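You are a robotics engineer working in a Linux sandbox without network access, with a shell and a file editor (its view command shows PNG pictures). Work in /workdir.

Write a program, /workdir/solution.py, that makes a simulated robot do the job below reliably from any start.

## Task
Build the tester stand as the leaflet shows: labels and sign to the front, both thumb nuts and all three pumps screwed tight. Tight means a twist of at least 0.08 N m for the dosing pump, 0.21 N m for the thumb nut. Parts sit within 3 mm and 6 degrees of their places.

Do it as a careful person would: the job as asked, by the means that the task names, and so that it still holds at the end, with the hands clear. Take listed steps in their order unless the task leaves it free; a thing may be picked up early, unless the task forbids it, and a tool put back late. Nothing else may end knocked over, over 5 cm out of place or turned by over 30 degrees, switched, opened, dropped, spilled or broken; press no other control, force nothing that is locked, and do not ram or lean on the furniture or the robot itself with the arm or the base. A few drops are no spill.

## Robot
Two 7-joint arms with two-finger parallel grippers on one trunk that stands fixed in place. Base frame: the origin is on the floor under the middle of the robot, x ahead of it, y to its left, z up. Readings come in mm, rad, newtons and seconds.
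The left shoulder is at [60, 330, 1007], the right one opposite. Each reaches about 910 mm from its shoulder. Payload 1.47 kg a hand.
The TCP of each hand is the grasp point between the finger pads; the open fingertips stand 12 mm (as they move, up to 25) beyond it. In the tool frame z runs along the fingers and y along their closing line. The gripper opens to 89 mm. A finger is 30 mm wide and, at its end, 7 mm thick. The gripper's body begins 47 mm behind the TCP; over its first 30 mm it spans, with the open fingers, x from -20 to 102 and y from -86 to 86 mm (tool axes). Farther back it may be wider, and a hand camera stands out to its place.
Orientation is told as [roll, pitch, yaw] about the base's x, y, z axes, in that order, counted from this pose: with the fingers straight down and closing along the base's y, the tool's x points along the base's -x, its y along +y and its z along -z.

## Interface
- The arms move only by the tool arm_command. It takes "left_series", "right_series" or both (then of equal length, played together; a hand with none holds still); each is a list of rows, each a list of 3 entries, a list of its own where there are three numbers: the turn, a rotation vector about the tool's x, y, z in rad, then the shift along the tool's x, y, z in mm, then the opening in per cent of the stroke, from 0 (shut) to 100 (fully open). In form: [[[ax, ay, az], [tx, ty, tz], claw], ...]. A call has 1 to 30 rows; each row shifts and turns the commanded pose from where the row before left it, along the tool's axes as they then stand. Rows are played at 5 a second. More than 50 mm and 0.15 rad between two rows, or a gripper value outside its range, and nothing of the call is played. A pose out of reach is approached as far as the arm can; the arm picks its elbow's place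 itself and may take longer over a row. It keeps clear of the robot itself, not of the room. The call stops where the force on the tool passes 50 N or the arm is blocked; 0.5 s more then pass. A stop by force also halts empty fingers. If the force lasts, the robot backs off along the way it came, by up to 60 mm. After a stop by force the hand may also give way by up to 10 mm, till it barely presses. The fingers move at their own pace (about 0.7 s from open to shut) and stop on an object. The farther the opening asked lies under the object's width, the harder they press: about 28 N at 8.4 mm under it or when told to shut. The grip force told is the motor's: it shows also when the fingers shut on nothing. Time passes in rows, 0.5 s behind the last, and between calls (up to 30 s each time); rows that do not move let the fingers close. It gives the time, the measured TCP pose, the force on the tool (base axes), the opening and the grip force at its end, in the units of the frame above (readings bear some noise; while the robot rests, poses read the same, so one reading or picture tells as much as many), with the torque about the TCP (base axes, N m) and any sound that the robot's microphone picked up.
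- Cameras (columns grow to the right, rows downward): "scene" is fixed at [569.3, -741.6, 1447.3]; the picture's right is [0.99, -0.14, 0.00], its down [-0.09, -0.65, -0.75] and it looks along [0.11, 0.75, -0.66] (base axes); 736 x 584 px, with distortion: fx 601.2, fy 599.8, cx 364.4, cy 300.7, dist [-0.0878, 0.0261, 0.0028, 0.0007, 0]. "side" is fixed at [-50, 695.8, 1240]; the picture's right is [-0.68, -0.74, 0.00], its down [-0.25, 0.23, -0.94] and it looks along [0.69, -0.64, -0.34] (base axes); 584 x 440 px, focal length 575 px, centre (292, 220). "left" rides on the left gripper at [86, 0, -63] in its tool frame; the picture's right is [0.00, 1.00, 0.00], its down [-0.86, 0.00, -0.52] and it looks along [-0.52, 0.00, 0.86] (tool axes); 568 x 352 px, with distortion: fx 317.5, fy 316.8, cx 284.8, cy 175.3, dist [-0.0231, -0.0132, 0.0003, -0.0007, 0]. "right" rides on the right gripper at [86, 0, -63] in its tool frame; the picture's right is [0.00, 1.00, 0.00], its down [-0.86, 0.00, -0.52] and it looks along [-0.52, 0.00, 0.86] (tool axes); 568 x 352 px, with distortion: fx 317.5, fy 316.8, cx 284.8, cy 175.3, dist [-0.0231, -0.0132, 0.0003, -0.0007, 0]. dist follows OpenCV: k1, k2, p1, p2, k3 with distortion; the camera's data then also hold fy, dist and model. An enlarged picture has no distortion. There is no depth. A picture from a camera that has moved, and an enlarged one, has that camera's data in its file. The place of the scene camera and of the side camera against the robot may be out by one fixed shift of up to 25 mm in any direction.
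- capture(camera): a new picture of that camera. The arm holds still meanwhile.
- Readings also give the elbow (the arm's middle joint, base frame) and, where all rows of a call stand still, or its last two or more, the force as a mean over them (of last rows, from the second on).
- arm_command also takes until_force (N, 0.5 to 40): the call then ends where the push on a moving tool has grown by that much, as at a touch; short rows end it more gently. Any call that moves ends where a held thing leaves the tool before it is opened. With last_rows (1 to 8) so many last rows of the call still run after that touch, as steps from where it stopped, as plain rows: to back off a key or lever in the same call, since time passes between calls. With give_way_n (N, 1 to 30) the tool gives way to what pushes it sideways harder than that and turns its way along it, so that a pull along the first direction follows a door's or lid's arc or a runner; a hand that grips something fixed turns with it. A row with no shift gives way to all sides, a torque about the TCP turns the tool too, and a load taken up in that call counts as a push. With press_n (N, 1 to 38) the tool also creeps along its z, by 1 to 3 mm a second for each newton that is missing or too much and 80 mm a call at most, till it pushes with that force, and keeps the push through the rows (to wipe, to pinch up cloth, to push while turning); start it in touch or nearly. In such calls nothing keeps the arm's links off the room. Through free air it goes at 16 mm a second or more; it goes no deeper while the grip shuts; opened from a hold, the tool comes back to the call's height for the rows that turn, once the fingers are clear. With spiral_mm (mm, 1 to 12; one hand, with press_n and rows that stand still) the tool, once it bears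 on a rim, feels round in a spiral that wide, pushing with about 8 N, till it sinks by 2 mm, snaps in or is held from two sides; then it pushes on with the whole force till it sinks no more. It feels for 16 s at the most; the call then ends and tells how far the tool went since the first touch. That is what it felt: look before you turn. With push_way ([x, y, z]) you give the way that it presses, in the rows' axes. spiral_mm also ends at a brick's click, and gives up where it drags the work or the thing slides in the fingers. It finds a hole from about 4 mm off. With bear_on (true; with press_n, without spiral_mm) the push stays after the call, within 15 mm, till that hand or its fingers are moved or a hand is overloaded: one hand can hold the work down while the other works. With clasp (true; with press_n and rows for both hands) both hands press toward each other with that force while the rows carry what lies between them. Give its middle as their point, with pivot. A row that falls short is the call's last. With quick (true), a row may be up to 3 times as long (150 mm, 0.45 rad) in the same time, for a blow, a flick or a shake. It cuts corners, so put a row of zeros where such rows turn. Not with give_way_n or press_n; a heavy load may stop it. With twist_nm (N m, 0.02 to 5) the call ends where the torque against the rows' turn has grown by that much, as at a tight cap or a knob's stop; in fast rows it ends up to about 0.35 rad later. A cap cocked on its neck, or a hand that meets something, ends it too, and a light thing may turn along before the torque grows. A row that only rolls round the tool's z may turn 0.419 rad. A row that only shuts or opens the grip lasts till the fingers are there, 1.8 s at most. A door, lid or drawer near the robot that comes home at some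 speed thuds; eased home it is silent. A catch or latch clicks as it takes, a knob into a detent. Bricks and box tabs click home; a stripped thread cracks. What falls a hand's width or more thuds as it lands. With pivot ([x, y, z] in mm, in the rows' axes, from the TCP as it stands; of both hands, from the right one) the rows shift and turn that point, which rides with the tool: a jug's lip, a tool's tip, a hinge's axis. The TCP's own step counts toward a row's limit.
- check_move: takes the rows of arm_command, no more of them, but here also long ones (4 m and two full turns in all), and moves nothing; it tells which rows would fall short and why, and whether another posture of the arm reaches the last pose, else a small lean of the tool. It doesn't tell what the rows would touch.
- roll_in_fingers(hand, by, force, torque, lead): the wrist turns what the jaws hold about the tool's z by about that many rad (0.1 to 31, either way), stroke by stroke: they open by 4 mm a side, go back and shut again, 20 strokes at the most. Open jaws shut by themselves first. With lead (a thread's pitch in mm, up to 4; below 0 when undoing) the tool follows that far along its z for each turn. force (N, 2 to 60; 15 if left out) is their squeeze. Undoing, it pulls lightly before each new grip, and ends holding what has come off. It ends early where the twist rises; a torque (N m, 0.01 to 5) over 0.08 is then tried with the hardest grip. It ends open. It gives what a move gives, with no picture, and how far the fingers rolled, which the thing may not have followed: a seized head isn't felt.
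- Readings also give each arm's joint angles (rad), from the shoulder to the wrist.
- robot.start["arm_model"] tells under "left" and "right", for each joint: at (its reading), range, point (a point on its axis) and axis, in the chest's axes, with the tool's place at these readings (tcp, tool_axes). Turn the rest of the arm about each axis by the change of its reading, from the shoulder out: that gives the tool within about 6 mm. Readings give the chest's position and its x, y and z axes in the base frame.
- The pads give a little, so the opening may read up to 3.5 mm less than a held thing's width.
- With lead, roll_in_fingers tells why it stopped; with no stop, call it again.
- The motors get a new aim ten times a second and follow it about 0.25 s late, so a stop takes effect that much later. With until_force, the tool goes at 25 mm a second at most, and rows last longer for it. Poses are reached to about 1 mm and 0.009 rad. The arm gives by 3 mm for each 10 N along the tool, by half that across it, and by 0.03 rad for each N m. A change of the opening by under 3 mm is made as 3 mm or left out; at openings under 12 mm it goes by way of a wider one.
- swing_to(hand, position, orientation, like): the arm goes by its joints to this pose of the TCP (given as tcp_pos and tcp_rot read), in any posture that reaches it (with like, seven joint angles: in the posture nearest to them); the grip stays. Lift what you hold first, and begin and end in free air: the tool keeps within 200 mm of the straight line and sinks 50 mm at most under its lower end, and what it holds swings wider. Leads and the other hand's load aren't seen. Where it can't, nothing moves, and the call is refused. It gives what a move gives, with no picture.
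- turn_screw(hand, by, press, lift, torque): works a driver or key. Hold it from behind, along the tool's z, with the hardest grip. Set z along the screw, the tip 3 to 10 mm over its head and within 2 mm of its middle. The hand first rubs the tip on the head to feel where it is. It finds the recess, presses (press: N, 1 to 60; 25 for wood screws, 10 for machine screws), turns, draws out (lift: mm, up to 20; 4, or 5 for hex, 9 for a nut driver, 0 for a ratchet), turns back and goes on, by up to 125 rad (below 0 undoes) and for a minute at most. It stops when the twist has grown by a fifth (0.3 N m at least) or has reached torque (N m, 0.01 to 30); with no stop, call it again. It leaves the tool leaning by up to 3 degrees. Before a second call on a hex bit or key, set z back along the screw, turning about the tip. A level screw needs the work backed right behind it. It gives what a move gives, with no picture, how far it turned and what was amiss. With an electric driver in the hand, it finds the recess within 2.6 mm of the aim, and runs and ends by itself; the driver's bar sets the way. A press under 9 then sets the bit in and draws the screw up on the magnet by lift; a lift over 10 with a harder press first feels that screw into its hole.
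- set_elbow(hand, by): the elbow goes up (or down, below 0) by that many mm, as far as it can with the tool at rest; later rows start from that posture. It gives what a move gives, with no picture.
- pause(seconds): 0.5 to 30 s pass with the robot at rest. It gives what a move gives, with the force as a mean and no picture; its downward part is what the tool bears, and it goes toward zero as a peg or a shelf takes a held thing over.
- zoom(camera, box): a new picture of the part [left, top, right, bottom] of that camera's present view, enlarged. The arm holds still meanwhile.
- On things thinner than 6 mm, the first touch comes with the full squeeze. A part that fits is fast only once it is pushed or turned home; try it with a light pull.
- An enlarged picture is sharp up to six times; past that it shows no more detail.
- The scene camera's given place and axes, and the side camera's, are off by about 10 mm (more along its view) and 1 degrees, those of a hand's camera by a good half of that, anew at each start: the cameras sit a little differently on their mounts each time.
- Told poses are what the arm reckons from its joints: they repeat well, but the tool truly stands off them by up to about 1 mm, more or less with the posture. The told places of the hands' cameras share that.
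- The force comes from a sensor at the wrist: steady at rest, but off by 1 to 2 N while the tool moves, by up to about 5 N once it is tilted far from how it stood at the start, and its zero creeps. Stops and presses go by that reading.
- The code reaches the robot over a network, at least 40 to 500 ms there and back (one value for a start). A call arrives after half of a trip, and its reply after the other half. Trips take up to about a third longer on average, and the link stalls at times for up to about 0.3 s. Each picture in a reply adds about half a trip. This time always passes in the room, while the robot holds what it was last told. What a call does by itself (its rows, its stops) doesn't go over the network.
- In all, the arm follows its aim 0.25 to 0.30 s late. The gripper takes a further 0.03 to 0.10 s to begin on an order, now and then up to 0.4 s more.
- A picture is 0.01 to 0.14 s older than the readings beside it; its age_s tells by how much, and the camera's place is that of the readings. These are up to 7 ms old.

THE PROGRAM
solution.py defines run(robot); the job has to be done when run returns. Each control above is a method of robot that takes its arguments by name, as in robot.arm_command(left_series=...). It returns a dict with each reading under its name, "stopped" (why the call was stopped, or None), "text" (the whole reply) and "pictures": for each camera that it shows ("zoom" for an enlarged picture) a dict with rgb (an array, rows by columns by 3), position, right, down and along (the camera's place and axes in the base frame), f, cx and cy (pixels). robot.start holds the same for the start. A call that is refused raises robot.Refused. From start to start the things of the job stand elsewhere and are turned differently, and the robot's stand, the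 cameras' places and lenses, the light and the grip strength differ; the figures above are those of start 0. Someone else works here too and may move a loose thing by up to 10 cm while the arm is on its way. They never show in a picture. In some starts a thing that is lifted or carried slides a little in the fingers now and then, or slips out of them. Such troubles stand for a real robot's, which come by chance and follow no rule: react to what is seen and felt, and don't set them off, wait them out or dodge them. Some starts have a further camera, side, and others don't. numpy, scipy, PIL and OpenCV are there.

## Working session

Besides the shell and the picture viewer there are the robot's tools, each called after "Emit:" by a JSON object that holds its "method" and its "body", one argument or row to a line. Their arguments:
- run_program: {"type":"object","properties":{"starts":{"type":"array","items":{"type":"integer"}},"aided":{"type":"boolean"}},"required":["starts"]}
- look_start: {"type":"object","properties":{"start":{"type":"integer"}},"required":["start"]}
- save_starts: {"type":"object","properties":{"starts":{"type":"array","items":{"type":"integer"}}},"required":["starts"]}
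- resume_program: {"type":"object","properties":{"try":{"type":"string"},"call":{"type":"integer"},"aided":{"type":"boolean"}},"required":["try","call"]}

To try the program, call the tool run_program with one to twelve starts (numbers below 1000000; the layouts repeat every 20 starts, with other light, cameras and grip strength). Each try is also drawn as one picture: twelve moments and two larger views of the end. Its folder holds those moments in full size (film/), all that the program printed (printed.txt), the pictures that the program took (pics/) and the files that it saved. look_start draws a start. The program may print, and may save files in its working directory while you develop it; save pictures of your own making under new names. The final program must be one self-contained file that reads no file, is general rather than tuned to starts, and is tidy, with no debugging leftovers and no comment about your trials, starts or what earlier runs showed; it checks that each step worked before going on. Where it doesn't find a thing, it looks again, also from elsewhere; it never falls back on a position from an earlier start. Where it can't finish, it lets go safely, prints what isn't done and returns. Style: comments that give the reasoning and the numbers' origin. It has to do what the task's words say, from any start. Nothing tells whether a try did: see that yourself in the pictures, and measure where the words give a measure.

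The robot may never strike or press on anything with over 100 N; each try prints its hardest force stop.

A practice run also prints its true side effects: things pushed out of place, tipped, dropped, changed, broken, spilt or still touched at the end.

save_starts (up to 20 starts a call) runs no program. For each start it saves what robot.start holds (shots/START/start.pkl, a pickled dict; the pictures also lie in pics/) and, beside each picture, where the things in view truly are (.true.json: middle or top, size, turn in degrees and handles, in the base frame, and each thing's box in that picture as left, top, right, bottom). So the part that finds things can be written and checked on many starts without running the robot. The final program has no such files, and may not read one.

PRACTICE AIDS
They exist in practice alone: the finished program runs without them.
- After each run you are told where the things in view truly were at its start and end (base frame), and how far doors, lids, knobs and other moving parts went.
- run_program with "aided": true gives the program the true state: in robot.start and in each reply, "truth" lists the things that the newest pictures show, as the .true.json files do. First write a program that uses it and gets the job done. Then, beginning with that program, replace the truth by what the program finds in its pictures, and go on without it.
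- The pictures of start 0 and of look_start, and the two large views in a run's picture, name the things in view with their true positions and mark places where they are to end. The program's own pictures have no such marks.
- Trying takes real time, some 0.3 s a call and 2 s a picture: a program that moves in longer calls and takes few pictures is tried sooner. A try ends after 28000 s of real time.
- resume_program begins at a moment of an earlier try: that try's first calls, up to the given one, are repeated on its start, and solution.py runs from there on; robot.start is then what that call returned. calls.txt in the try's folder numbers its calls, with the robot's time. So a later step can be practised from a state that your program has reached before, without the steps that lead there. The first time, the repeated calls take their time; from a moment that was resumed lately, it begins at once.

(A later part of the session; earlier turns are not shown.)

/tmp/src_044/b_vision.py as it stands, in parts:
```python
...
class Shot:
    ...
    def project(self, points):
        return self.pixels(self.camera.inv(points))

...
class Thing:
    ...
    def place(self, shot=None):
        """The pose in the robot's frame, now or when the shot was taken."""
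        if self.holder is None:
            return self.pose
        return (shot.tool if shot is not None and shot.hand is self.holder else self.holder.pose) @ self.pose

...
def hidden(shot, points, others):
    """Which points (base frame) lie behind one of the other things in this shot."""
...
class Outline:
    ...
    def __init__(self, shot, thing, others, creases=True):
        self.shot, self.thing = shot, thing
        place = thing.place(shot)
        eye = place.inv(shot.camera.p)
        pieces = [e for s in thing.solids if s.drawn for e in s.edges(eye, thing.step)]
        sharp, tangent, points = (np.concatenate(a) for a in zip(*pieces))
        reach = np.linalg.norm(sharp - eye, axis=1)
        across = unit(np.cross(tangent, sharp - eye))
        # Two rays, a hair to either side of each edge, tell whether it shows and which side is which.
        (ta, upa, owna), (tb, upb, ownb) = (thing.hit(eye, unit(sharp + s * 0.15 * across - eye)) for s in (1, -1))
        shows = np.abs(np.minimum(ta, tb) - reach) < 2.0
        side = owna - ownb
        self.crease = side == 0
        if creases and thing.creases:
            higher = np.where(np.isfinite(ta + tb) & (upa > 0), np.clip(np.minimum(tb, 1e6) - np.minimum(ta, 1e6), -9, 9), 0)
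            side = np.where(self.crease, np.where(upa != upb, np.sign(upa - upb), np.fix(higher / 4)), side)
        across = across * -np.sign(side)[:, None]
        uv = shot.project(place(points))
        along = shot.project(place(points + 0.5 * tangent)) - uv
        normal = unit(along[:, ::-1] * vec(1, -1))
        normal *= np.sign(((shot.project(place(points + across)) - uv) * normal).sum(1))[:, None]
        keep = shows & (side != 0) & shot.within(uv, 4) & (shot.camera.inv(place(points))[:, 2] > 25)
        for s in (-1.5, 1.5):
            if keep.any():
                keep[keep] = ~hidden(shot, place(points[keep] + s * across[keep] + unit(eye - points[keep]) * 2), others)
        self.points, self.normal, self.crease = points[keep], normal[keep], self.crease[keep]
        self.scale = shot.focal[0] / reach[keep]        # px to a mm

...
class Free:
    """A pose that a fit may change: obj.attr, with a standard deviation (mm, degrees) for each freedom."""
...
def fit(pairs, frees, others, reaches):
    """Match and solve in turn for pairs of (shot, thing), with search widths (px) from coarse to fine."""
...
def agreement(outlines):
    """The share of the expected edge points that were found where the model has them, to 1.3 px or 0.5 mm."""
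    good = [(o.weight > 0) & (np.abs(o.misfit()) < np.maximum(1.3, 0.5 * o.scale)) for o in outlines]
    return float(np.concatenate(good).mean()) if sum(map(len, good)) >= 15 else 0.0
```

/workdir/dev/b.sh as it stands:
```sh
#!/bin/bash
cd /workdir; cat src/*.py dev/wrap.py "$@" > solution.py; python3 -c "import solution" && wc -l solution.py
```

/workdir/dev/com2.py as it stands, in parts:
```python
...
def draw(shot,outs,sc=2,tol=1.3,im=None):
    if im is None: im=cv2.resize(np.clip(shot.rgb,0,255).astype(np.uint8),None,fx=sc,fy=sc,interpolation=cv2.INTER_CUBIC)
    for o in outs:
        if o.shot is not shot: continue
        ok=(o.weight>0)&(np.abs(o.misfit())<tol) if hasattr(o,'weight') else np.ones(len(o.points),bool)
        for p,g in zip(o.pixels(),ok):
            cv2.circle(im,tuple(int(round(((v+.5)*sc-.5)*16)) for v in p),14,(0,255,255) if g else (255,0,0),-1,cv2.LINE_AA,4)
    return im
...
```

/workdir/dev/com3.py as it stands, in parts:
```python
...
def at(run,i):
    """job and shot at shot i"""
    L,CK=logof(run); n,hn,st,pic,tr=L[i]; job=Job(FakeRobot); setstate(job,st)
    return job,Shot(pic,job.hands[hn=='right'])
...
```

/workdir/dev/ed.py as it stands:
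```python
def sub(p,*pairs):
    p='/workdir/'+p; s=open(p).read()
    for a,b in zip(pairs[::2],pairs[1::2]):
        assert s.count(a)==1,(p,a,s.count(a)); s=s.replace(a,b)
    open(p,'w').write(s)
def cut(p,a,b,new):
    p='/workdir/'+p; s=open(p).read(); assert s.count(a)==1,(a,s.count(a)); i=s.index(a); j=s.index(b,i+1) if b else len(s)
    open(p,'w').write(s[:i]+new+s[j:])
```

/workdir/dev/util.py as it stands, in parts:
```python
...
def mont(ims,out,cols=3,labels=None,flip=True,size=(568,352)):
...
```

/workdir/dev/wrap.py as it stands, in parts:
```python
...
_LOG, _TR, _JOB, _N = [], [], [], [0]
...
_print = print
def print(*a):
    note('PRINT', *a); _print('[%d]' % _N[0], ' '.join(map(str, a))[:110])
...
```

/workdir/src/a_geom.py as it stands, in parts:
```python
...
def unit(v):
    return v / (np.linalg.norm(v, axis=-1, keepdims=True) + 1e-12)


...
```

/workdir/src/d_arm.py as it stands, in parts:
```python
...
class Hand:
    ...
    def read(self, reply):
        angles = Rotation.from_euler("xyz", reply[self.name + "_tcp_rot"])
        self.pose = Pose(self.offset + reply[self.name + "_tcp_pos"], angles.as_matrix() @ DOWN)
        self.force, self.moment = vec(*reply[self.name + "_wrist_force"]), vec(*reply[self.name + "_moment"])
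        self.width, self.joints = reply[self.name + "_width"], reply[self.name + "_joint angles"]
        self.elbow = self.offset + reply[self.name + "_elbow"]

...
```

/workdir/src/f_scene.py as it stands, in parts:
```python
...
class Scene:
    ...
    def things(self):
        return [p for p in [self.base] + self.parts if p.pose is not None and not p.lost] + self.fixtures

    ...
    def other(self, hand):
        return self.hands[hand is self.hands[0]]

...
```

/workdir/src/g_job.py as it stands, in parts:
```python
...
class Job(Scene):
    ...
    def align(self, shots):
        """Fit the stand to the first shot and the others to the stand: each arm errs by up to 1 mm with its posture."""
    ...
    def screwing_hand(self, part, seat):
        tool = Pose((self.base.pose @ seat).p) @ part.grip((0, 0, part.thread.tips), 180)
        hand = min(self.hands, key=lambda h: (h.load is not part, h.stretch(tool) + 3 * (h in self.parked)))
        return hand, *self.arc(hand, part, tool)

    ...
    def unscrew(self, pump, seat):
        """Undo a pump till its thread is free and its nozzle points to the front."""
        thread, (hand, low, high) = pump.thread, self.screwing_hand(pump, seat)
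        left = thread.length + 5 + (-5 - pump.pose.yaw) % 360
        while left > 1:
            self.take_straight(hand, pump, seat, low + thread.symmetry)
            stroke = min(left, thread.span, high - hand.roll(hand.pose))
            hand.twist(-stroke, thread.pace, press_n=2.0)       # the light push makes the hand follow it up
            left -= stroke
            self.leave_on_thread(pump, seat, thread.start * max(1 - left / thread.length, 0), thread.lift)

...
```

```bash
cd /workdir && dev/T 048_start72 78 100 | cut -c1-170; dev/T 048_start72 430 475 m | grep -v "refine\|capt" | cut -c1-150
```

```text
78 capt r shot 7
   # refine ('dosing pump', (754.5, -299.5, 831.5; yaw 0.1, tilt 0.0)) 0.96 
79 r n=1  (752.8, -299.1, 930.7; yaw -171.0, tilt 6.1) F[0.  0.5 0. ] w=43.1
80 r n=2  (750.3, -300.4, 914.5; yaw -172.5, tilt 5.7) F[0.3 0.3 0. ] w=43.1
81 r n=15 {'until_force': 4.0} (751.4, -300.3, 860.5; yaw -172.5, tilt 6.2) F[0.2 0.4 0.2] w=43.1
82 r n=1  (751.5, -300.3, 860.7; yaw -172.5, tilt 6.2) F[0.3 0.3 0.2] w=30.8
83 r n=24 {'until_force': 12.0} (751.4, -299.8, 950.1; yaw -172.0, tilt 6.1) F[ 0.   0.5 -0.4] w=30.5
84 r n=18  (701.9, -2.5, 987.4; yaw -172.5, tilt 8.4) F[ 0.3  0.2 -0.2] w=30.5
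85 capt r shot 8
   # refine ('dosing pump', (-0.2, -0.0, 28.3; yaw -172.5, tilt 6.0)) 0.7 
86 l n=19  (599.0, 117.1, 1031.2; yaw -50.1, tilt 29.2) F[-0.9 -0.8  1.2] w=88.8
87 capt l shot 9
88 l n=19  (479.8, 400.5, 1021.8; yaw -179.9, tilt 0.3) F[ 0.3 -0.8  0.6] w=88.8
   # refine ('dosing pump', (-0.4, -0.0, 28.7; yaw -172.5, tilt 5.5)) 0.46 
   # refine ('dosing pump', (0.1, -0.3, 29.7; yaw -172.5, tilt 1.3)) 0.48 
   # PRINT trouble: the dosing pump does not look as it should in the fingers
89 r n=8  (692.0, -7.0, 1079.3; yaw -172.3, tilt 14.3) F[ 0.   0.3 -0.3] w=30.5
   # plan dosing pump right grip (-2.3, -0.3, 28.6; yaw -172.5, tilt 5.5) tool (693.0, -6.8, 1079.0; yaw -172.3, tilt 14.3) to (710.2, 0.5, 853.9; yaw 0.1, tilt 0.0) (707
90 r n=5  (701.9, -2.3, 984.4; yaw -172.0, tilt 8.9) F[ 0.4  0.5 -0.4] w=30.5
91 capt r shot 10
   # refine ('dosing pump', (-0.2, -0.1, 28.4; yaw -172.5, tilt 5.5)) 0.66 
92 l n=19  (600.2, 116.1, 1028.1; yaw -50.4, tilt 29.0) F[-1.1 -0.7  1.3] w=88.8
93 capt l shot 11
94 l n=19  (479.0, 399.9, 1022.5; yaw -179.9, tilt 0.1) F[ 0.6 -0.7  0.5] w=88.8
   # refine ('dosing pump', (-0.2, -0.1, 28.5; yaw -172.5, tilt 5.4)) 0.51 
   # refine ('dosing pump', (-0.1, -0.2, 29.3; yaw -172.5, tilt 1.6)) 0.49 
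   # sight ('dosing pump', (-0.2, -0.1, 28.5; yaw -172.5, tilt 5.4)) None 
95 r n=3  (703.6, -2.3, 968.8; yaw -172.5, tilt 7.3) F[ 0.1  0.4 -0.3] w=30.5
96 r n=24 {'until_force': 4.0} (706.9, 0.3, 882.5; yaw -172.5, tilt 5.5) F[-0.1  0.1  0.1] w=30.5 STOP row 24 (right hand): touch
97 r n=2  (706.9, 0.3, 883.1; yaw -172.5, tilt 5.4) F[-0.2  0.  -2.1] w=30.5
98 r n=3 {'until_force': 4.0} (707.0, -0.5, 882.6; yaw -172.6, tilt 5.8) F[0.4 0.3 2.6] w=30.5
   # short dosing pump 0.0
99 r n=1  (706.8, -0.5, 880.9; yaw -172.6, tilt 5.8) F[ 0.1  0.4 -0.4] w=42.8
100 r n=5  (706.5, -0.9, 950.1; yaw -172.5, tilt 6.9) F[ 0.1  0.4 -0.4] w=42.3
430 l n=1  (710.8, 72.9, 877.2; yaw 174.0, tilt 0.2) F[0.5 0.1 0.1] M[-0.03  0.04  0.  ] w=30.8
431 l n=18 {'press_n': 4.0, 'twist_nm': 0.11} (710.8, 72.0, 877.1; yaw 157.0, tilt 0.1) F[ 0.9 -1.1  0.2] M[ 0.02  0.06 -0.14] w=30.8 STOP row 4 (left
432 l n=2  (710.7, 72.1, 877.1; yaw 154.8, tilt 0.3) F[-0.1 -0.1 -0.2] M[0.03 0.08 0.02] w=30.8
433 l n=2  (710.8, 71.8, 877.1; yaw 152.8, tilt 0.2) F[ 1.  -0.8 -0.2] M[-0.01  0.02  0.13] w=30.8
434 l n=2  (710.8, 71.7, 877.1; yaw 150.6, tilt 0.2) F[ 0.3 -0.6  0. ] M[0.03 0.03 0.14] w=30.8
435 l n=2  (710.8, 71.6, 877.1; yaw 148.2, tilt 0.3) F[ 0.3 -0.4 -0.3] M[0.01 0.04 0.15] w=30.8
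436 l n=2  (710.8, 71.5, 877.0; yaw 146.1, tilt 0.2) F[ 0.5 -0.9 -0.7] M[0.06 0.08 0.26] w=30.8
   # stroke dosing pump (10.1, 71.1, 107.3; yaw -41.7, tilt 0.1) 722 True
437 l n=1  (711.2, 72.5, 877.0; yaw 145.6, tilt 0.2) F[ 0.2 -0.2 -0.3] M[0.01 0.03 0.  ] w=42.8
438 l n=5  (710.8, 72.3, 946.8; yaw 145.7, tilt 1.2) F[ 0.3 -0.5 -0.2] M[0.07 0.03 0.  ] w=42.8
   # TIGHT dosing pump turned 722 yaw -42
439 l n=21  (586.4, 76.0, 957.5; yaw -0.0, tilt 24.2) F[ 0.  -0.7  0.2] M[0.08 0.   0.05] w=88.8
   # check dosing pump False 0.6 -0.5 (0.4, -0.2, -0.6; yaw 1.9, tilt 0.3)
441 l n=30  (671.7, 100.1, 970.5; yaw -140.7, tilt 15.5) F[ 0.4 -0.5 -0.2] M[ 0.04  0.05 -0.02] w=88.8
442 l n=10  (698.1, 107.9, 973.7; yaw -75.2, tilt 14.1) F[ 0.1 -0.2  0.2] M[0.03 0.01 0.01] w=88.8
   # nozzle -41.1 0.88
444 l n=20  (710.0, 72.4, 946.0; yaw 146.5, tilt 0.9) F[ 0.1 -0.7 -0.5] M[0.09 0.   0.01] w=42.8
446 l n=2  (709.2, 73.3, 921.3; yaw 146.5, tilt 0.1) F[ 0.6 -0.4 -0.4] M[0.05 0.09 0.01] w=42.8
447 l n=13 {'until_force': 4.0} (711.4, 72.0, 877.6; yaw 146.5, tilt 0.1) F[ 0.5  0.  -0.5] M[-0.01  0.08  0.  ] w=42.8
448 l n=1  (711.3, 71.9, 877.6; yaw 147.0, tilt 0.1) F[ 0.5 -0.3 -0.8] M[0.03 0.1  0.01] w=30.8
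449 l n=18 {'press_n': 2.0} (710.6, 72.3, 879.2; yaw -36.7, tilt 0.1) F[-1.5  1.5  3.1] M[ 0.05  0.2  -0.02] w=30.8
450 l n=1  (710.4, 72.2, 879.2; yaw -36.5, tilt 0.1) F[ 0.5  0.2 -0.1] M[-0.04  0.06  0.  ] w=42.8
451 l n=4  (710.2, 72.4, 928.7; yaw -37.0, tilt 0.1) F[ 0.4  0.  -0.5] M[-0.01  0.05  0.  ] w=42.8
452 l n=9  (710.8, 72.0, 928.9; yaw 143.3, tilt 0.3) F[ 0.2 -0.3  0. ] M[0.03 0.02 0.  ] w=42.8
453 l n=2  (709.7, 73.4, 921.9; yaw 143.4, tilt 0.3) F[ 0.3  0.  -0.3] M[0.   0.03 0.01] w=42.8
454 l n=13 {'until_force': 4.0} (709.3, 73.2, 876.0; yaw 143.9, tilt 0.5) F[ 0.2 -0.3 -0.3] M[0.04 0.02 0.01] w=42.8
455 l n=1  (709.3, 73.1, 876.0; yaw 143.9, tilt 0.5) F[-0.3 -0.7 -0.4] M[ 0.08 -0.03  0.  ] w=30.8
456 l n=18 {'press_n': 2.0} (711.0, 72.2, 877.8; yaw -36.7, tilt 0.1) F[ 1.7 -2.2  2. ] M[-0.13  0.04 -0.01] w=30.8
457 l n=1  (709.6, 73.9, 875.6; yaw -36.9, tilt 0.4) F[ 0.3 -0.1 -0.1] M[0.   0.04 0.  ] w=42.8
458 l n=4  (710.0, 73.4, 925.2; yaw -36.9, tilt 0.4) F[ 0.5 -0.3 -0.2] M[0.04 0.08 0.  ] w=42.8
459 l n=9  (709.9, 73.0, 925.4; yaw 142.6, tilt 0.4) F[ 0.2 -0.4 -0.1] M[0.05 0.02 0.01] w=42.8
460 l n=2  (709.2, 73.6, 922.2; yaw 143.2, tilt 0.3) F[ 0.6 -0.1 -0.5] M[0.01 0.09 0.  ] w=42.8
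461 l n=13 {'until_force': 4.0} (710.6, 72.6, 875.8; yaw 142.6, tilt 0.4) F[ 0.7 -0.1 -0.3] M[0.   0.1  0.01] w=42.8
462 l n=1  (710.5, 72.4, 875.7; yaw 142.6, tilt 0.4) F[ 0.6 -0.4 -0.3] M[0.01 0.07 0.01] w=30.8
463 l n=18 {'press_n': 2.0} (710.2, 72.7, 877.3; yaw -36.5, tilt 0.1) F[0.1 0.1 3.2] M[-0.04  0.14 -0.02] w=30.8
464 l n=1  (710.3, 72.7, 875.2; yaw -36.5, tilt 0.1) F[ 0.2  0.  -0.3] M[-0.01  0.03  0.01] w=42.8
465 l n=4  (710.3, 72.8, 925.7; yaw -36.5, tilt 0.1) F[ 0.2  0.2 -0.4] M[-0.05  0.01  0.01] w=42.8
466 l n=9  (710.6, 72.5, 925.6; yaw 143.6, tilt 0.5) F[ 0.1 -0.3 -0.1] M[ 0.03 -0.01  0.  ] w=42.8
467 l n=2  (709.6, 72.8, 921.6; yaw 143.7, tilt 0.2) F[-0.3 -0.2 -0.1] M[ 0.03 -0.05  0.  ] w=42.8
468 l n=13 {'until_force': 4.0} (709.7, 72.5, 877.1; yaw 143.7, tilt 0.1) F[ 0.  -0.1 -0.1] M[0.01 0.   0.01] w=42.8
469 l n=1  (709.7, 72.5, 877.1; yaw 143.9, tilt 0.2) F[ 0.4  0.1 -0.2] M[-0.01  0.01  0.01] w=30.5
470 l n=18 {'press_n': 2.0} (709.8, 73.2, 878.9; yaw -36.5, tilt 0.3) F[ 1.9 -0.3  2.6] M[ 0.08 -0.09 -0.02] w=30.5
471 l n=1  (709.5, 73.0, 877.5; yaw -36.5, tilt 0.2) F[ 0.4 -0.1 -0.5] M[0.01 0.05 0.  ] w=42.8
472 l n=4  (709.8, 72.9, 927.5; yaw -36.5, tilt 0.2) F[ 0.5 -0.2 -0.6] M[0.02 0.06 0.  ] w=42.8
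473 l n=9  (709.1, 72.8, 928.0; yaw 143.6, tilt 0.2) F[ 0.3 -0.1 -0.2] M[0.   0.04 0.  ] w=42.8
474 l n=2  (710.7, 73.2, 921.2; yaw 143.7, tilt 0.3) F[ 0.4 -0.1 -0.1] M[0.   0.06 0.  ] w=42.8
475 l n=13 {'until_force': 4.0} (708.2, 73.0, 877.0; yaw 143.2, tilt 0.4) F[ 0.7 -0.3 -0.3] M[0.03 0.09 0.01] w=42.8
```

```bash
cd /workdir && dev/T 048_start72 203 230 m | grep -v "refine\|capt" | cut -c1-150;  dev/T 048_start72 300 322 m | grep -v "refine\|capt" | cut -c1-150; python3 - <<'E'
exec(open('dev/com3.py').read())
ims=[]
for i in (8,9,10,11):
    j,s=at('048_start72',i)
    p=[h.load for h in j.hands if h.load][0]
    j.align([s])
    o=fit([(s,p)],[Free(p,'pose',(2,.2,1.5,0,0,0))],j.things(),(5,3,2,2)); print(agreement(o))
    im=draw(s,o,sc=3); c=(s.project(p.place(s)((0,0,10)))*3).astype(int)
    ims.append(im[max(c[1]-260,0):c[1]+260,max(c[0]-330,0):c[0]+330])
mont(ims,'pics/m.png',cols=2,labels=list(range(len(ims))),flip=False,size=(660,520))
E
```

```text
203 r n=25  (706.3, -1.0, 947.4; yaw -167.3, tilt 6.8) F[-0.3  0.3 -0.5] M[-0.04 -0.05  0.  ] w=43.7
205 r n=2  (707.5, -1.1, 923.5; yaw -167.7, tilt 5.5) F[-0.3  0.3 -0.4] M[-0.04 -0.04  0.  ] w=43.7
206 r n=13 {'until_force': 4.0} (707.4, 0.1, 877.2; yaw -167.5, tilt 3.7) F[-0.2  0.5 -0.5] M[-0.07 -0.02  0.01] w=43.7
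207 r n=1  (707.5, 0.1, 877.5; yaw -167.6, tilt 3.3) F[-0.3 -0.1 -0.2] M[-0.04 -0.06  0.01] w=30.5
208 r n=18 {'press_n': 2.0} (707.6, -0.2, 879.0; yaw 9.7, tilt 3.2) F[-0.1  0.7  2.6] M[-0.08 -0.04  0.  ] w=30.5
209 r n=1  (707.4, -0.4, 877.6; yaw 9.7, tilt 3.2) F[-0.4  0.3 -0.6] M[-0.04 -0.06  0.01] w=42.8
210 r n=4  (706.4, 0.3, 927.3; yaw 9.8, tilt 5.6) F[-0.6  0.2 -0.4] M[-0.02 -0.09  0.  ] w=42.8
211 r n=30  (694.2, -22.5, 958.5; yaw 148.9, tilt 9.7) F[-0.3  0.2 -0.5] M[-0.02 -0.04  0.  ] w=88.8
212 r n=11  (693.8, -28.0, 969.7; yaw 74.8, tilt 14.2) F[-0.5  0.4 -0.6] M[-0.03 -0.08 -0.02] w=88.8
   # nozzle -3.2 0.83
214 r n=16  (707.6, 0.2, 948.1; yaw -175.2, tilt 6.8) F[-0.3  0.  -0.5] M[ 0.01 -0.04  0.01] w=43.7
216 r n=2  (707.0, -1.3, 922.9; yaw -175.4, tilt 5.7) F[-0.4  0.  -0.5] M[ 0.   -0.07  0.  ] w=43.7
217 r n=13 {'until_force': 4.0} (707.9, -0.3, 878.5; yaw -175.4, tilt 3.4) F[-0.4  0.2 -0.6] M[-0.03 -0.06  0.  ] w=43.7
218 r n=1  (707.9, -0.3, 878.6; yaw -175.4, tilt 3.3) F[-0.3  0.1 -0.5] M[-0.02 -0.06  0.01] w=30.5
219 r n=2 {'until_force': 6.0} (707.1, -0.1, 882.1; yaw -175.4, tilt 3.3) F[-0.2  0.  -0.6] M[-0.02 -0.05  0.  ] w=30.5
220 r n=2  (707.1, -0.0, 882.1; yaw -170.9, tilt 3.4) F[-0.3  0.1 -0.7] M[-0.02 -0.05  0.01] w=30.5
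221 r n=2 {'until_force': 4.0} (707.6, -0.8, 878.7; yaw -170.9, tilt 3.8) F[-0.3  0.1 -0.7] M[-0.01 -0.06  0.01] w=30.5
222 r n=1  (707.5, -0.8, 878.7; yaw -170.9, tilt 3.8) F[-0.4  0.2 -0.6] M[-0.03 -0.07  0.01] w=42.8
223 r n=5  (707.1, -1.4, 948.9; yaw -170.9, tilt 6.9) F[-0.4  0.3 -0.4] M[-0.03 -0.05  0.  ] w=42.8
224 r n=17  (693.5, -27.9, 970.3; yaw 74.8, tilt 13.9) F[-0.4  0.1 -0.6] M[ 0.01 -0.06 -0.01] w=88.8
   # nozzle 0.2 0.84
226 r n=30  (704.4, -7.4, 953.8; yaw -65.4, tilt 6.8) F[-0.2  0.1 -0.2] M[-0.02 -0.04  0.02] w=42.3
227 r n=11  (708.0, -0.3, 948.8; yaw 7.9, tilt 7.0) F[-0.2 -0.1 -0.5] M[ 0.02 -0.04  0.01] w=42.3
229 r n=2  (707.6, -0.8, 923.2; yaw 7.9, tilt 5.6) F[-0.4  0.1 -0.3] M[-0.01 -0.06  0.01] w=42.3
230 r n=13 {'until_force': 4.0} (708.1, -1.1, 878.4; yaw 7.9, tilt 3.9) F[-0.5  0.  -0.6] M[ 0.   -0.07  0.01] w=42.3
300 r n=1  (707.4, -0.1, 877.1; yaw 8.6, tilt 3.5) F[-0.3  0.1 -0.5] M[-0.02 -0.05  0.01] w=42.8
301 r n=4  (707.0, -0.1, 927.4; yaw 8.5, tilt 5.6) F[-0.4  0.1 -0.8] M[-0.01 -0.06  0.  ] w=42.8
302 r n=30  (693.4, -23.2, 959.0; yaw 148.8, tilt 9.6) F[-0.4  0.3 -0.7] M[-0.04 -0.04  0.  ] w=88.8
303 r n=11  (694.0, -28.2, 970.3; yaw 74.8, tilt 13.8) F[-0.5  0.4 -0.4] M[-0.04 -0.07 -0.02] w=88.8
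   # nozzle -9.7 0.85
305 r n=15  (707.4, 0.1, 948.0; yaw 178.4, tilt 7.0) F[-0.4  0.4 -0.2] M[-0.06 -0.07  0.  ] w=42.8
307 r n=2  (706.9, -0.8, 922.4; yaw 177.7, tilt 5.6) F[-0.5  0.4 -0.3] M[-0.06 -0.08  0.01] w=42.8
308 r n=13 {'until_force': 4.0} (707.6, -0.1, 878.7; yaw 177.7, tilt 3.5) F[-0.3  0.4 -0.4] M[-0.05 -0.05  0.01] w=42.8
309 r n=1  (707.6, -0.1, 878.6; yaw 177.7, tilt 3.5) F[-0.3  0.4 -0.4] M[-0.07 -0.04  0.01] w=30.8
310 r n=2 {'until_force': 6.0} (707.6, 0.1, 882.2; yaw 177.7, tilt 3.5) F[-0.4  0.3 -0.4] M[-0.05 -0.06  0.  ] w=30.8
311 r n=3  (707.5, -0.0, 881.9; yaw -170.9, tilt 3.8) F[-0.2  0.7 -0.6] M[-0.1  -0.03  0.01] w=30.8
312 r n=2 {'until_force': 4.0} (707.4, -0.4, 878.5; yaw -170.9, tilt 3.7) F[-0.6 -0.1 -1. ] M[-0.04 -0.01  0.02] w=30.8
313 r n=1  (707.4, -0.3, 878.5; yaw -170.9, tilt 3.7) F[-0.5  0.3 -0.3] M[-0.04 -0.08  0.01] w=42.8
314 r n=5  (706.2, -0.6, 949.2; yaw -170.9, tilt 6.5) F[-0.2  0.3 -0.4] M[-0.04 -0.04  0.  ] w=42.8
315 r n=17  (694.9, -27.8, 970.0; yaw 75.2, tilt 14.0) F[-0.3  0.5 -0.3] M[-0.05 -0.04 -0.01] w=88.8
   # nozzle 0.6 0.84
317 r n=30  (705.0, -6.6, 953.4; yaw -65.1, tilt 6.7) F[-0.7  0.4 -0.4] M[-0.06 -0.12  0.01] w=42.8
318 r n=11  (707.8, 0.3, 947.6; yaw 8.4, tilt 7.1) F[-0.3  0.5 -0.5] M[-0.07 -0.05  0.  ] w=42.8
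320 r n=2  (707.5, -0.3, 923.3; yaw 8.2, tilt 5.6) F[-0.5  0.6 -0.3] M[-0.09 -0.08  0.  ] w=42.8
321 r n=13 {'until_force': 4.0} (708.0, -0.5, 878.7; yaw 8.0, tilt 3.8) F[-0.5  0.6 -0.2] M[-0.09 -0.08  0.01] w=42.8
322 r n=1  (708.0, -0.4, 879.0; yaw 8.0, tilt 3.8) F[-0.5  0.6  0.1] M[-0.07 -0.06  0.01] w=30.8
0.7021276595744681
0.5
0.6595744680851063
0.46
```

View /workdir/pics/m.png

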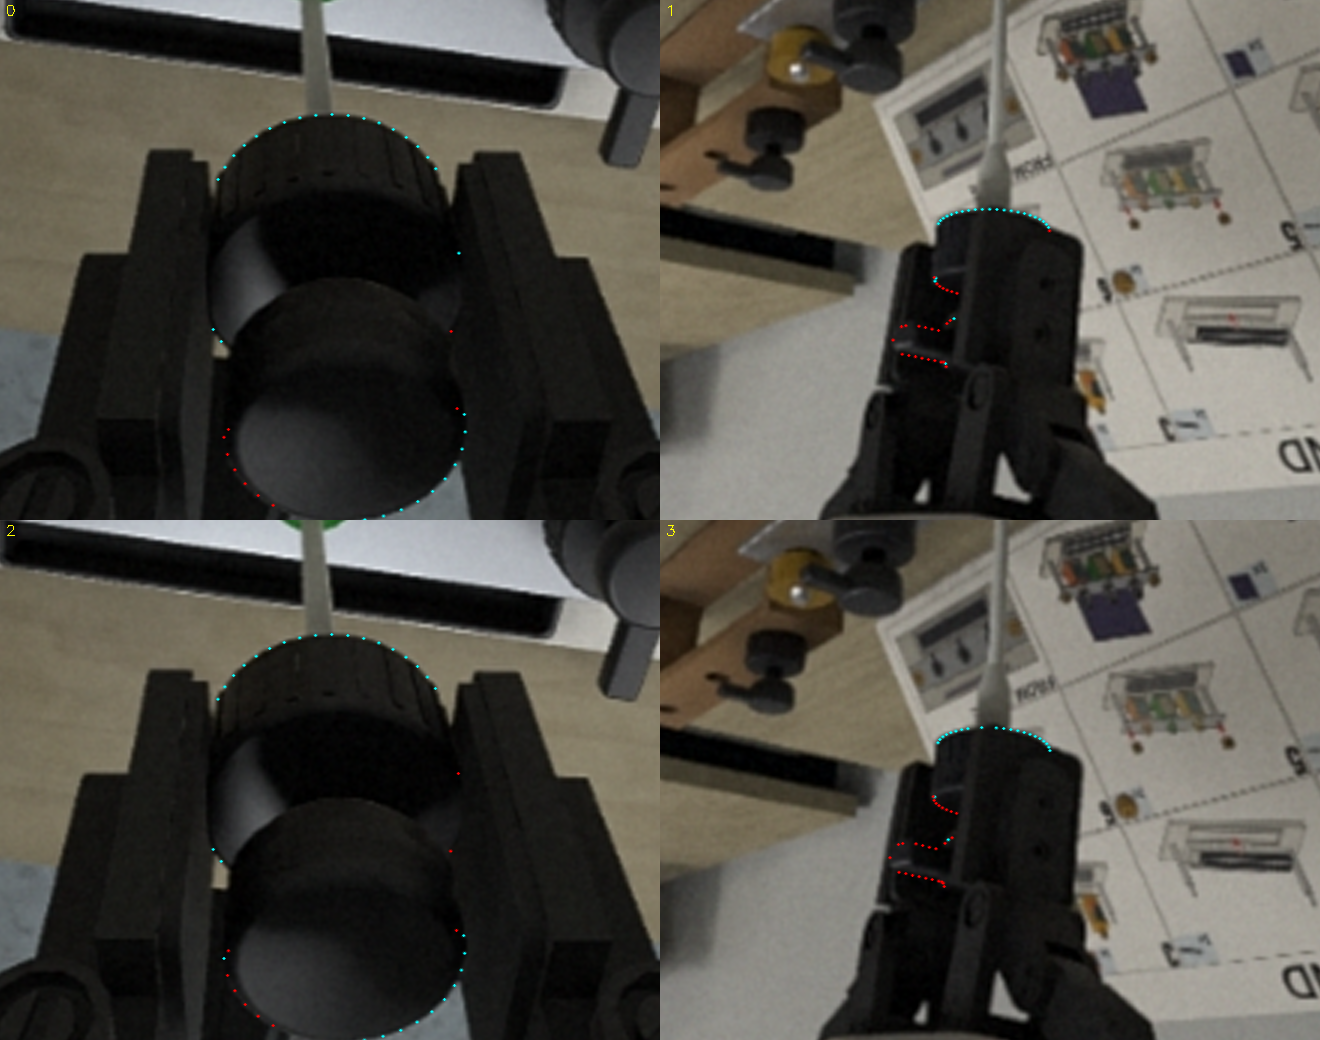

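```bash
cd /workdir && python3 - <<'E'
exec(open('/workdir/dev/ed.py').read())
sub('src/b_vision.py','''        for s in (-1.5, 1.5):
            if keep.any():
                keep[keep] = ~hidden(shot, place(points[keep] + s * across[keep] + unit(eye - points[keep]) * 2), others)
''','''        # Nor does an edge show behind another thing, or in front of one of the same colour.
        alike = [other for other in others if other.tone is thing.tone]
        for beside, beyond, things in ((-1.5, -2, others), (1.5, -2, others), (1.5, 400, alike)):
            if keep.any():
                probes = points[keep] + beside * across[keep]
                keep[keep] = ~hidden(shot, place(probes + beyond * unit(probes - eye)), things)
''')
cut('src/g_job.py','''        """Undo a pump till its''','''        while left > 1:''','''        """Undo a pump, and a sixth of a turn more, so that it rests loose on its neck."""
        thread, (hand, low, high) = pump.thread, self.screwing_hand(pump, seat)
        left = thread.length + 60
''')
E
python3 - <<'E'
exec(open('/workdir/dev/com3.py').read())
for i in (8,9,10,11):
    j,s=at('048_start72',i)
    p=[h.load for h in j.hands if h.load][0]
    j.align([s])
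    o=fit([(s,p)],[Free(p,'pose',(2,.2,1.5,0,0,0))],j.things(),(5,3,2,2)); print(agreement(o),len(o[0].points),p.pose)
E
cd /workdir; grep -l -E "STOP.*(left|leav|slip)" runs/0[34]*/trace.txt | wc -l; for f in runs/0[234]*/trace.txt; do awk -v f=${f:5:11} '/==== STEP/{s=$4" "$5} /STOP/ && !/torque gr|force on the tool changed/{l=$0; sub(/ F\[.*STOP/," STOP",l); sub(/t=[0-9.]* arm_/,"",l); print f, s, substr(l,1,170)}' $f; done
```

```text
0.6923076923076923 39 (-0.2, -0.0, 28.3; yaw -172.5, tilt 6.0)
0.9166666666666666 24 (-0.5, -0.0, 29.8; yaw -172.5, tilt 6.0)
0.6666666666666666 39 (-0.2, -0.1, 28.5; yaw -172.5, tilt 5.5)
0.9565217391304348 23 (-0.5, -0.0, 29.3; yaw -172.5, tilt 5.5)
45
027_start44  20  r n=2 {'press_n': 8, 'spiral_mm': 4} (642.2, 28.1, 784.6; yaw -89.6, tilt 0.8) STOP stopped in row 2 (right hand): it sank and bears again, or is held from two sides;
027_start44  37  r n=2 {'press_n': 8, 'spiral_mm': 4} (641.6, 29.4, 784.1; yaw -90.0, tilt 0.1) STOP stopped in row 2 (right hand): it sank and bears again, or is held from two sides;
027_start44 drip tray 140  r n=2 {'press_n': 8, 'spiral_mm': 4} (709.3, -79.1, 834.6; yaw -90.4, tilt 18.2) STOP stopped in row 2 (right hand): it sank and bears again, or is held from two sid
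029_start41 orange bottle 60  r n=14  (600.5, 99.4, 873.3; yaw -106.3, tilt 16.0) STOP stopped in row 4 (right hand): the held thing left the tool; the commanded pose is now the measured one
033_start50 locking plate 113  l n=22  (650.8, 241.5, 903.7; yaw 90.1, tilt 19.7) STOP stopped in row 9 (left hand): the held thing left the tool; the commanded pose is now the measured one
033_start52 locking plate 111  l n=21  (650.5, 192.7, 903.1; yaw 90.1, tilt 19.9) STOP stopped in row 11 (left hand): the held thing left the tool; the commanded pose is now the measured one | hea
033_start52 locking plate 132  l n=14  (643.6, 170.5, 897.1; yaw 87.6, tilt 20.0) STOP stopped in row 4 (left hand): the held thing left the tool; the commanded pose is now the measured one
033_start56 thumb nut 594  r n=19 {'press_n': 3.5, 'twist_nm': 0.2} (708.4, -126.5, 867.5; yaw 7.1, tilt 0.5) STOP stopped in row 2 (right hand): the force on the tool passed its limit at 56 N
043_start62 dosing pump 399  r n=3 {'press_n': 6.0, 'spiral_mm': 3.0} (701.4, 74.4, 882.4; yaw -179.0, tilt 18.2) STOP stopped in row 3 (right hand): it sank and bears again, or is held from two
043_start63 dosing pump 345  r n=3 {'press_n': 6.0, 'spiral_mm': 3.0} (706.4, -2.0, 881.5; yaw 179.6, tilt 6.0) STOP stopped in row 3 (right hand): it sank and bears again, or is held from two s
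043_start65 dosing pump 372  r n=3 {'press_n': 6.0, 'spiral_mm': 3.0} (706.1, 0.8, 882.3; yaw 179.8, tilt 6.3) STOP stopped in row 3 (right hand): it sank and bears again, or is held from two si
043_start67 drip tray 32  r n=22  (573.8, -30.7, 811.2; yaw 90.0, tilt 0.1) STOP stopped in row 19 (right hand): the held thing left the tool; the commanded pose is now the measured one
043_start67 yellow bottle 102  l n=14  (609.6, 230.7, 876.8; yaw 110.2, tilt 15.9) STOP stopped in row 5 (left hand): the held thing left the tool; the commanded pose is now the measured one
043_start67 yellow bottle 116  l n=14  (658.6, 77.6, 877.9; yaw 90.0, tilt 15.9) STOP stopped in row 12 (left hand): the held thing left the tool; the commanded pose is now the measured one
043_start67 dosing pump 444  r n=3 {'press_n': 6.0, 'spiral_mm': 3.0} (703.8, 72.2, 882.3; yaw -179.2, tilt 17.6) STOP stopped in row 3 (right hand): it sank and bears again, or is held from two
043_start68 thumb nut 224  l n=9  (643.7, 74.6, 871.8; yaw -180.0, tilt 0.2) STOP stopped in row 5 (left hand): the held thing left the tool; the commanded pose is now the measured one
043_start70 dosing pump 268  r n=3 {'press_n': 6.0, 'spiral_mm': 3.0} (705.6, -75.6, 880.2; yaw -179.9, tilt 6.3) STOP stopped in row 3 (right hand): it sank and bears again, or is held from two
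043_start70 dosing pump 384  r n=3 {'press_n': 6.0, 'spiral_mm': 3.0} (703.4, 70.6, 881.4; yaw -179.5, tilt 17.7) STOP stopped in row 3 (right hand): it sank and bears again, or is held from two
044_start73 dosing pump 302  r n=3 {'press_n': 6.0, 'spiral_mm': 3.0} (705.4, -70.1, 880.9; yaw -179.9, tilt 6.4) STOP stopped in row 3 (right hand): it sank and bears again, or is held from two
044_start73 dosing pump 362  r n=3 {'press_n': 6.0, 'spiral_mm': 3.0} (704.3, -2.2, 880.5; yaw 179.6, tilt 6.6) STOP stopped in row 3 (right hand): it sank and bears again, or is held from two s
044_start74 dosing pump 394  r n=3 {'press_n': 6.0, 'spiral_mm': 3.0} (701.0, 71.0, 882.2; yaw 179.6, tilt 19.3) STOP stopped in row 3 (right hand): it sank and bears again, or is held from two 
044_start75 thumb nut 193  l n=3 {'press_n': 6.0, 'spiral_mm': 3.0} (708.6, 125.3, 877.4; yaw 179.1, tilt 1.1) STOP stopped in row 3 (left hand): it sank and bears again, or is held from two s
044_start77 thumb nut 190  r n=9 {'until_force': 12.0} (540.7, -250.7, 798.7; yaw 179.8, tilt 0.2) STOP stopped in row 8 (right hand): the held thing left the tool; the commanded pose is now t
044_start77 thumb nut 204  r n=10  (543.5, -62.1, 795.1; yaw 180.0, tilt 0.2) STOP stopped in row 7 (right hand): the held thing left the tool; the commanded pose is now the measured one
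044_start77 thumb nut 225  l n=3 {'press_n': 6.0, 'spiral_mm': 3.0} (706.6, 126.3, 876.3; yaw -179.6, tilt 0.6) STOP stopped in row 3 (left hand): it sank and bears again, or is held from two 
044_start77 dosing pump 361  r n=3 {'press_n': 6.0, 'spiral_mm': 3.0} (705.5, 0.6, 880.8; yaw 179.9, tilt 6.9) STOP stopped in row 3 (right hand): it sank and bears again, or is held from two si
044_start77 dosing pump 421  r n=3 {'press_n': 6.0, 'spiral_mm': 3.0} (701.9, 69.5, 883.7; yaw -179.2, tilt 18.8) STOP stopped in row 3 (right hand): it sank and bears again, or is held from two
044_start78 dosing pump 342  r n=3 {'press_n': 6.0, 'spiral_mm': 3.0} (705.5, 1.0, 881.1; yaw -179.9, tilt 6.4) STOP stopped in row 3 (right hand): it sank and bears again, or is held from two s
044_start80 thumb nut 140  r n=17  (610.0, -265.2, 920.9; yaw -179.9, tilt 0.0) STOP stopped in row 8 (right hand): the held thing left the tool; the commanded pose is now the measured one | h
044_start81 drip tray 38  r n=5 {'until_force': 12.0} (648.0, -236.8, 786.6; yaw -90.9, tilt 0.2) STOP stopped in row 5 (right hand): the held thing left the tool; the commanded pose is now th
044_start81 drip tray 52  r n=17  (646.0, -236.9, 868.0; yaw -91.1, tilt 0.3) STOP stopped in row 4 (right hand): the held thing left the tool; the commanded pose is now the measured one
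044_start81 drip tray 75  r n=3 {'press_n': 6.0, 'spiral_mm': 3.0} (641.2, 29.3, 786.8; yaw -89.8, tilt 0.7) STOP stopped in row 3 (right hand): it sank and bears again, or is held from two si
044_start81 thumb nut 162  r n=15  (549.1, -200.8, 917.0; yaw 179.6, tilt 0.1) STOP stopped in row 5 (right hand): the held thing left the tool; the commanded pose is now the measured one
046_start72 dosing pump 496  r n=3 {'press_n': 6.0, 'spiral_mm': 3.0} (702.5, 69.5, 881.7; yaw -172.4, tilt 11.9) STOP stopped in row 3 (right hand): it sank and bears again, or is held from two
046_start74 thumb nut 139  r n=3 {'press_n': 6.0, 'spiral_mm': 3.0} (709.3, -126.3, 877.6; yaw 179.9, tilt 0.7) STOP stopped in row 3 (right hand): it sank and bears again, or is held from two
046_start81 thumb nut 201  l n=3 {'press_n': 6.0, 'spiral_mm': 3.0} (709.7, 124.5, 878.6; yaw 120.0, tilt 0.5) STOP stopped in row 3 (left hand): it sank and bears again, or is held from two s
048_start72 dosing pump 377  r n=3 {'press_n': 6.0, 'spiral_mm': 3.0} (702.4, 69.2, 883.0; yaw -172.4, tilt 12.8) STOP stopped in row 3 (right hand): it sank and bears again, or is held from two
```

```bash
cd /workdir && cat > dev/h1.py <<'E'

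# practice harness: let go of carried parts at random points, to exercise the recovery
import random
_DROPS = {}
_PLAN = dict(P={'drip tray': .35, 'bottle': .35, 'locking plate': .6, 'thumb nut': .6}, STEPS=7, FIRST=0)
_travel = Scene.travel
def _travel2(self, hand, goal):
    part = hand.load
    if part and not _DROPS:
        random.seed(repr(self.bottles['green'].home) + repr(hand.mount.p))
    if part and part not in _DROPS:
        p = [v for k, v in _PLAN['P'].items() if k in part.name]
        _DROPS[part] = bool(p) and random.random() < p[0]
    if not (part and _DROPS[part]):
        return _travel(self, hand, goal)
    _DROPS[part] = False
    cmd = hand.robot.arm_command
    class R:
        Refused = hand.robot.Refused
        def __getattr__(s, n): return getattr(real, n)
        def arm_command(s, **k):
            rows = k[hand.name + '_series']; i = random.randrange(max(1, len(rows) - 2)); claw = rows[0][2]
            hand.robot = real
            cmd(**{hand.name + '_series': rows[:i] + [[a, b, 100] for a, b, _ in rows[i:i + 2]]})
            cmd(**{hand.name + '_series': [[[0, 0, 0], [0, 0, 0], 100]] * 3})
            r = dict(cmd(**{hand.name + '_series': [[[0, 0, 0], [0, 0, 0], claw]]}))
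            r['stopped'] = 'HARNESS drop at %s' % np.round(r[hand.name + '_tcp_pos'])
            return r
    real = hand.robot; hand.robot = R()
    try: return _travel(self, hand, goal)
    finally: hand.robot = real
Scene.travel = _travel2
_steps = Job.steps
Job.steps = lambda self: list(_steps(self))[:_PLAN['STEPS']]
_loc = Scene.locate
def _loc2(self, part):
    _loc(self, part); _print('[%d] found' % _N[0], part.name, part.pose, np.round(part.pose.R[:, 2], 1))
Scene.locate = _loc2
E
dev/b.sh dev/h1.py
```

```text
1998 solution.py
```

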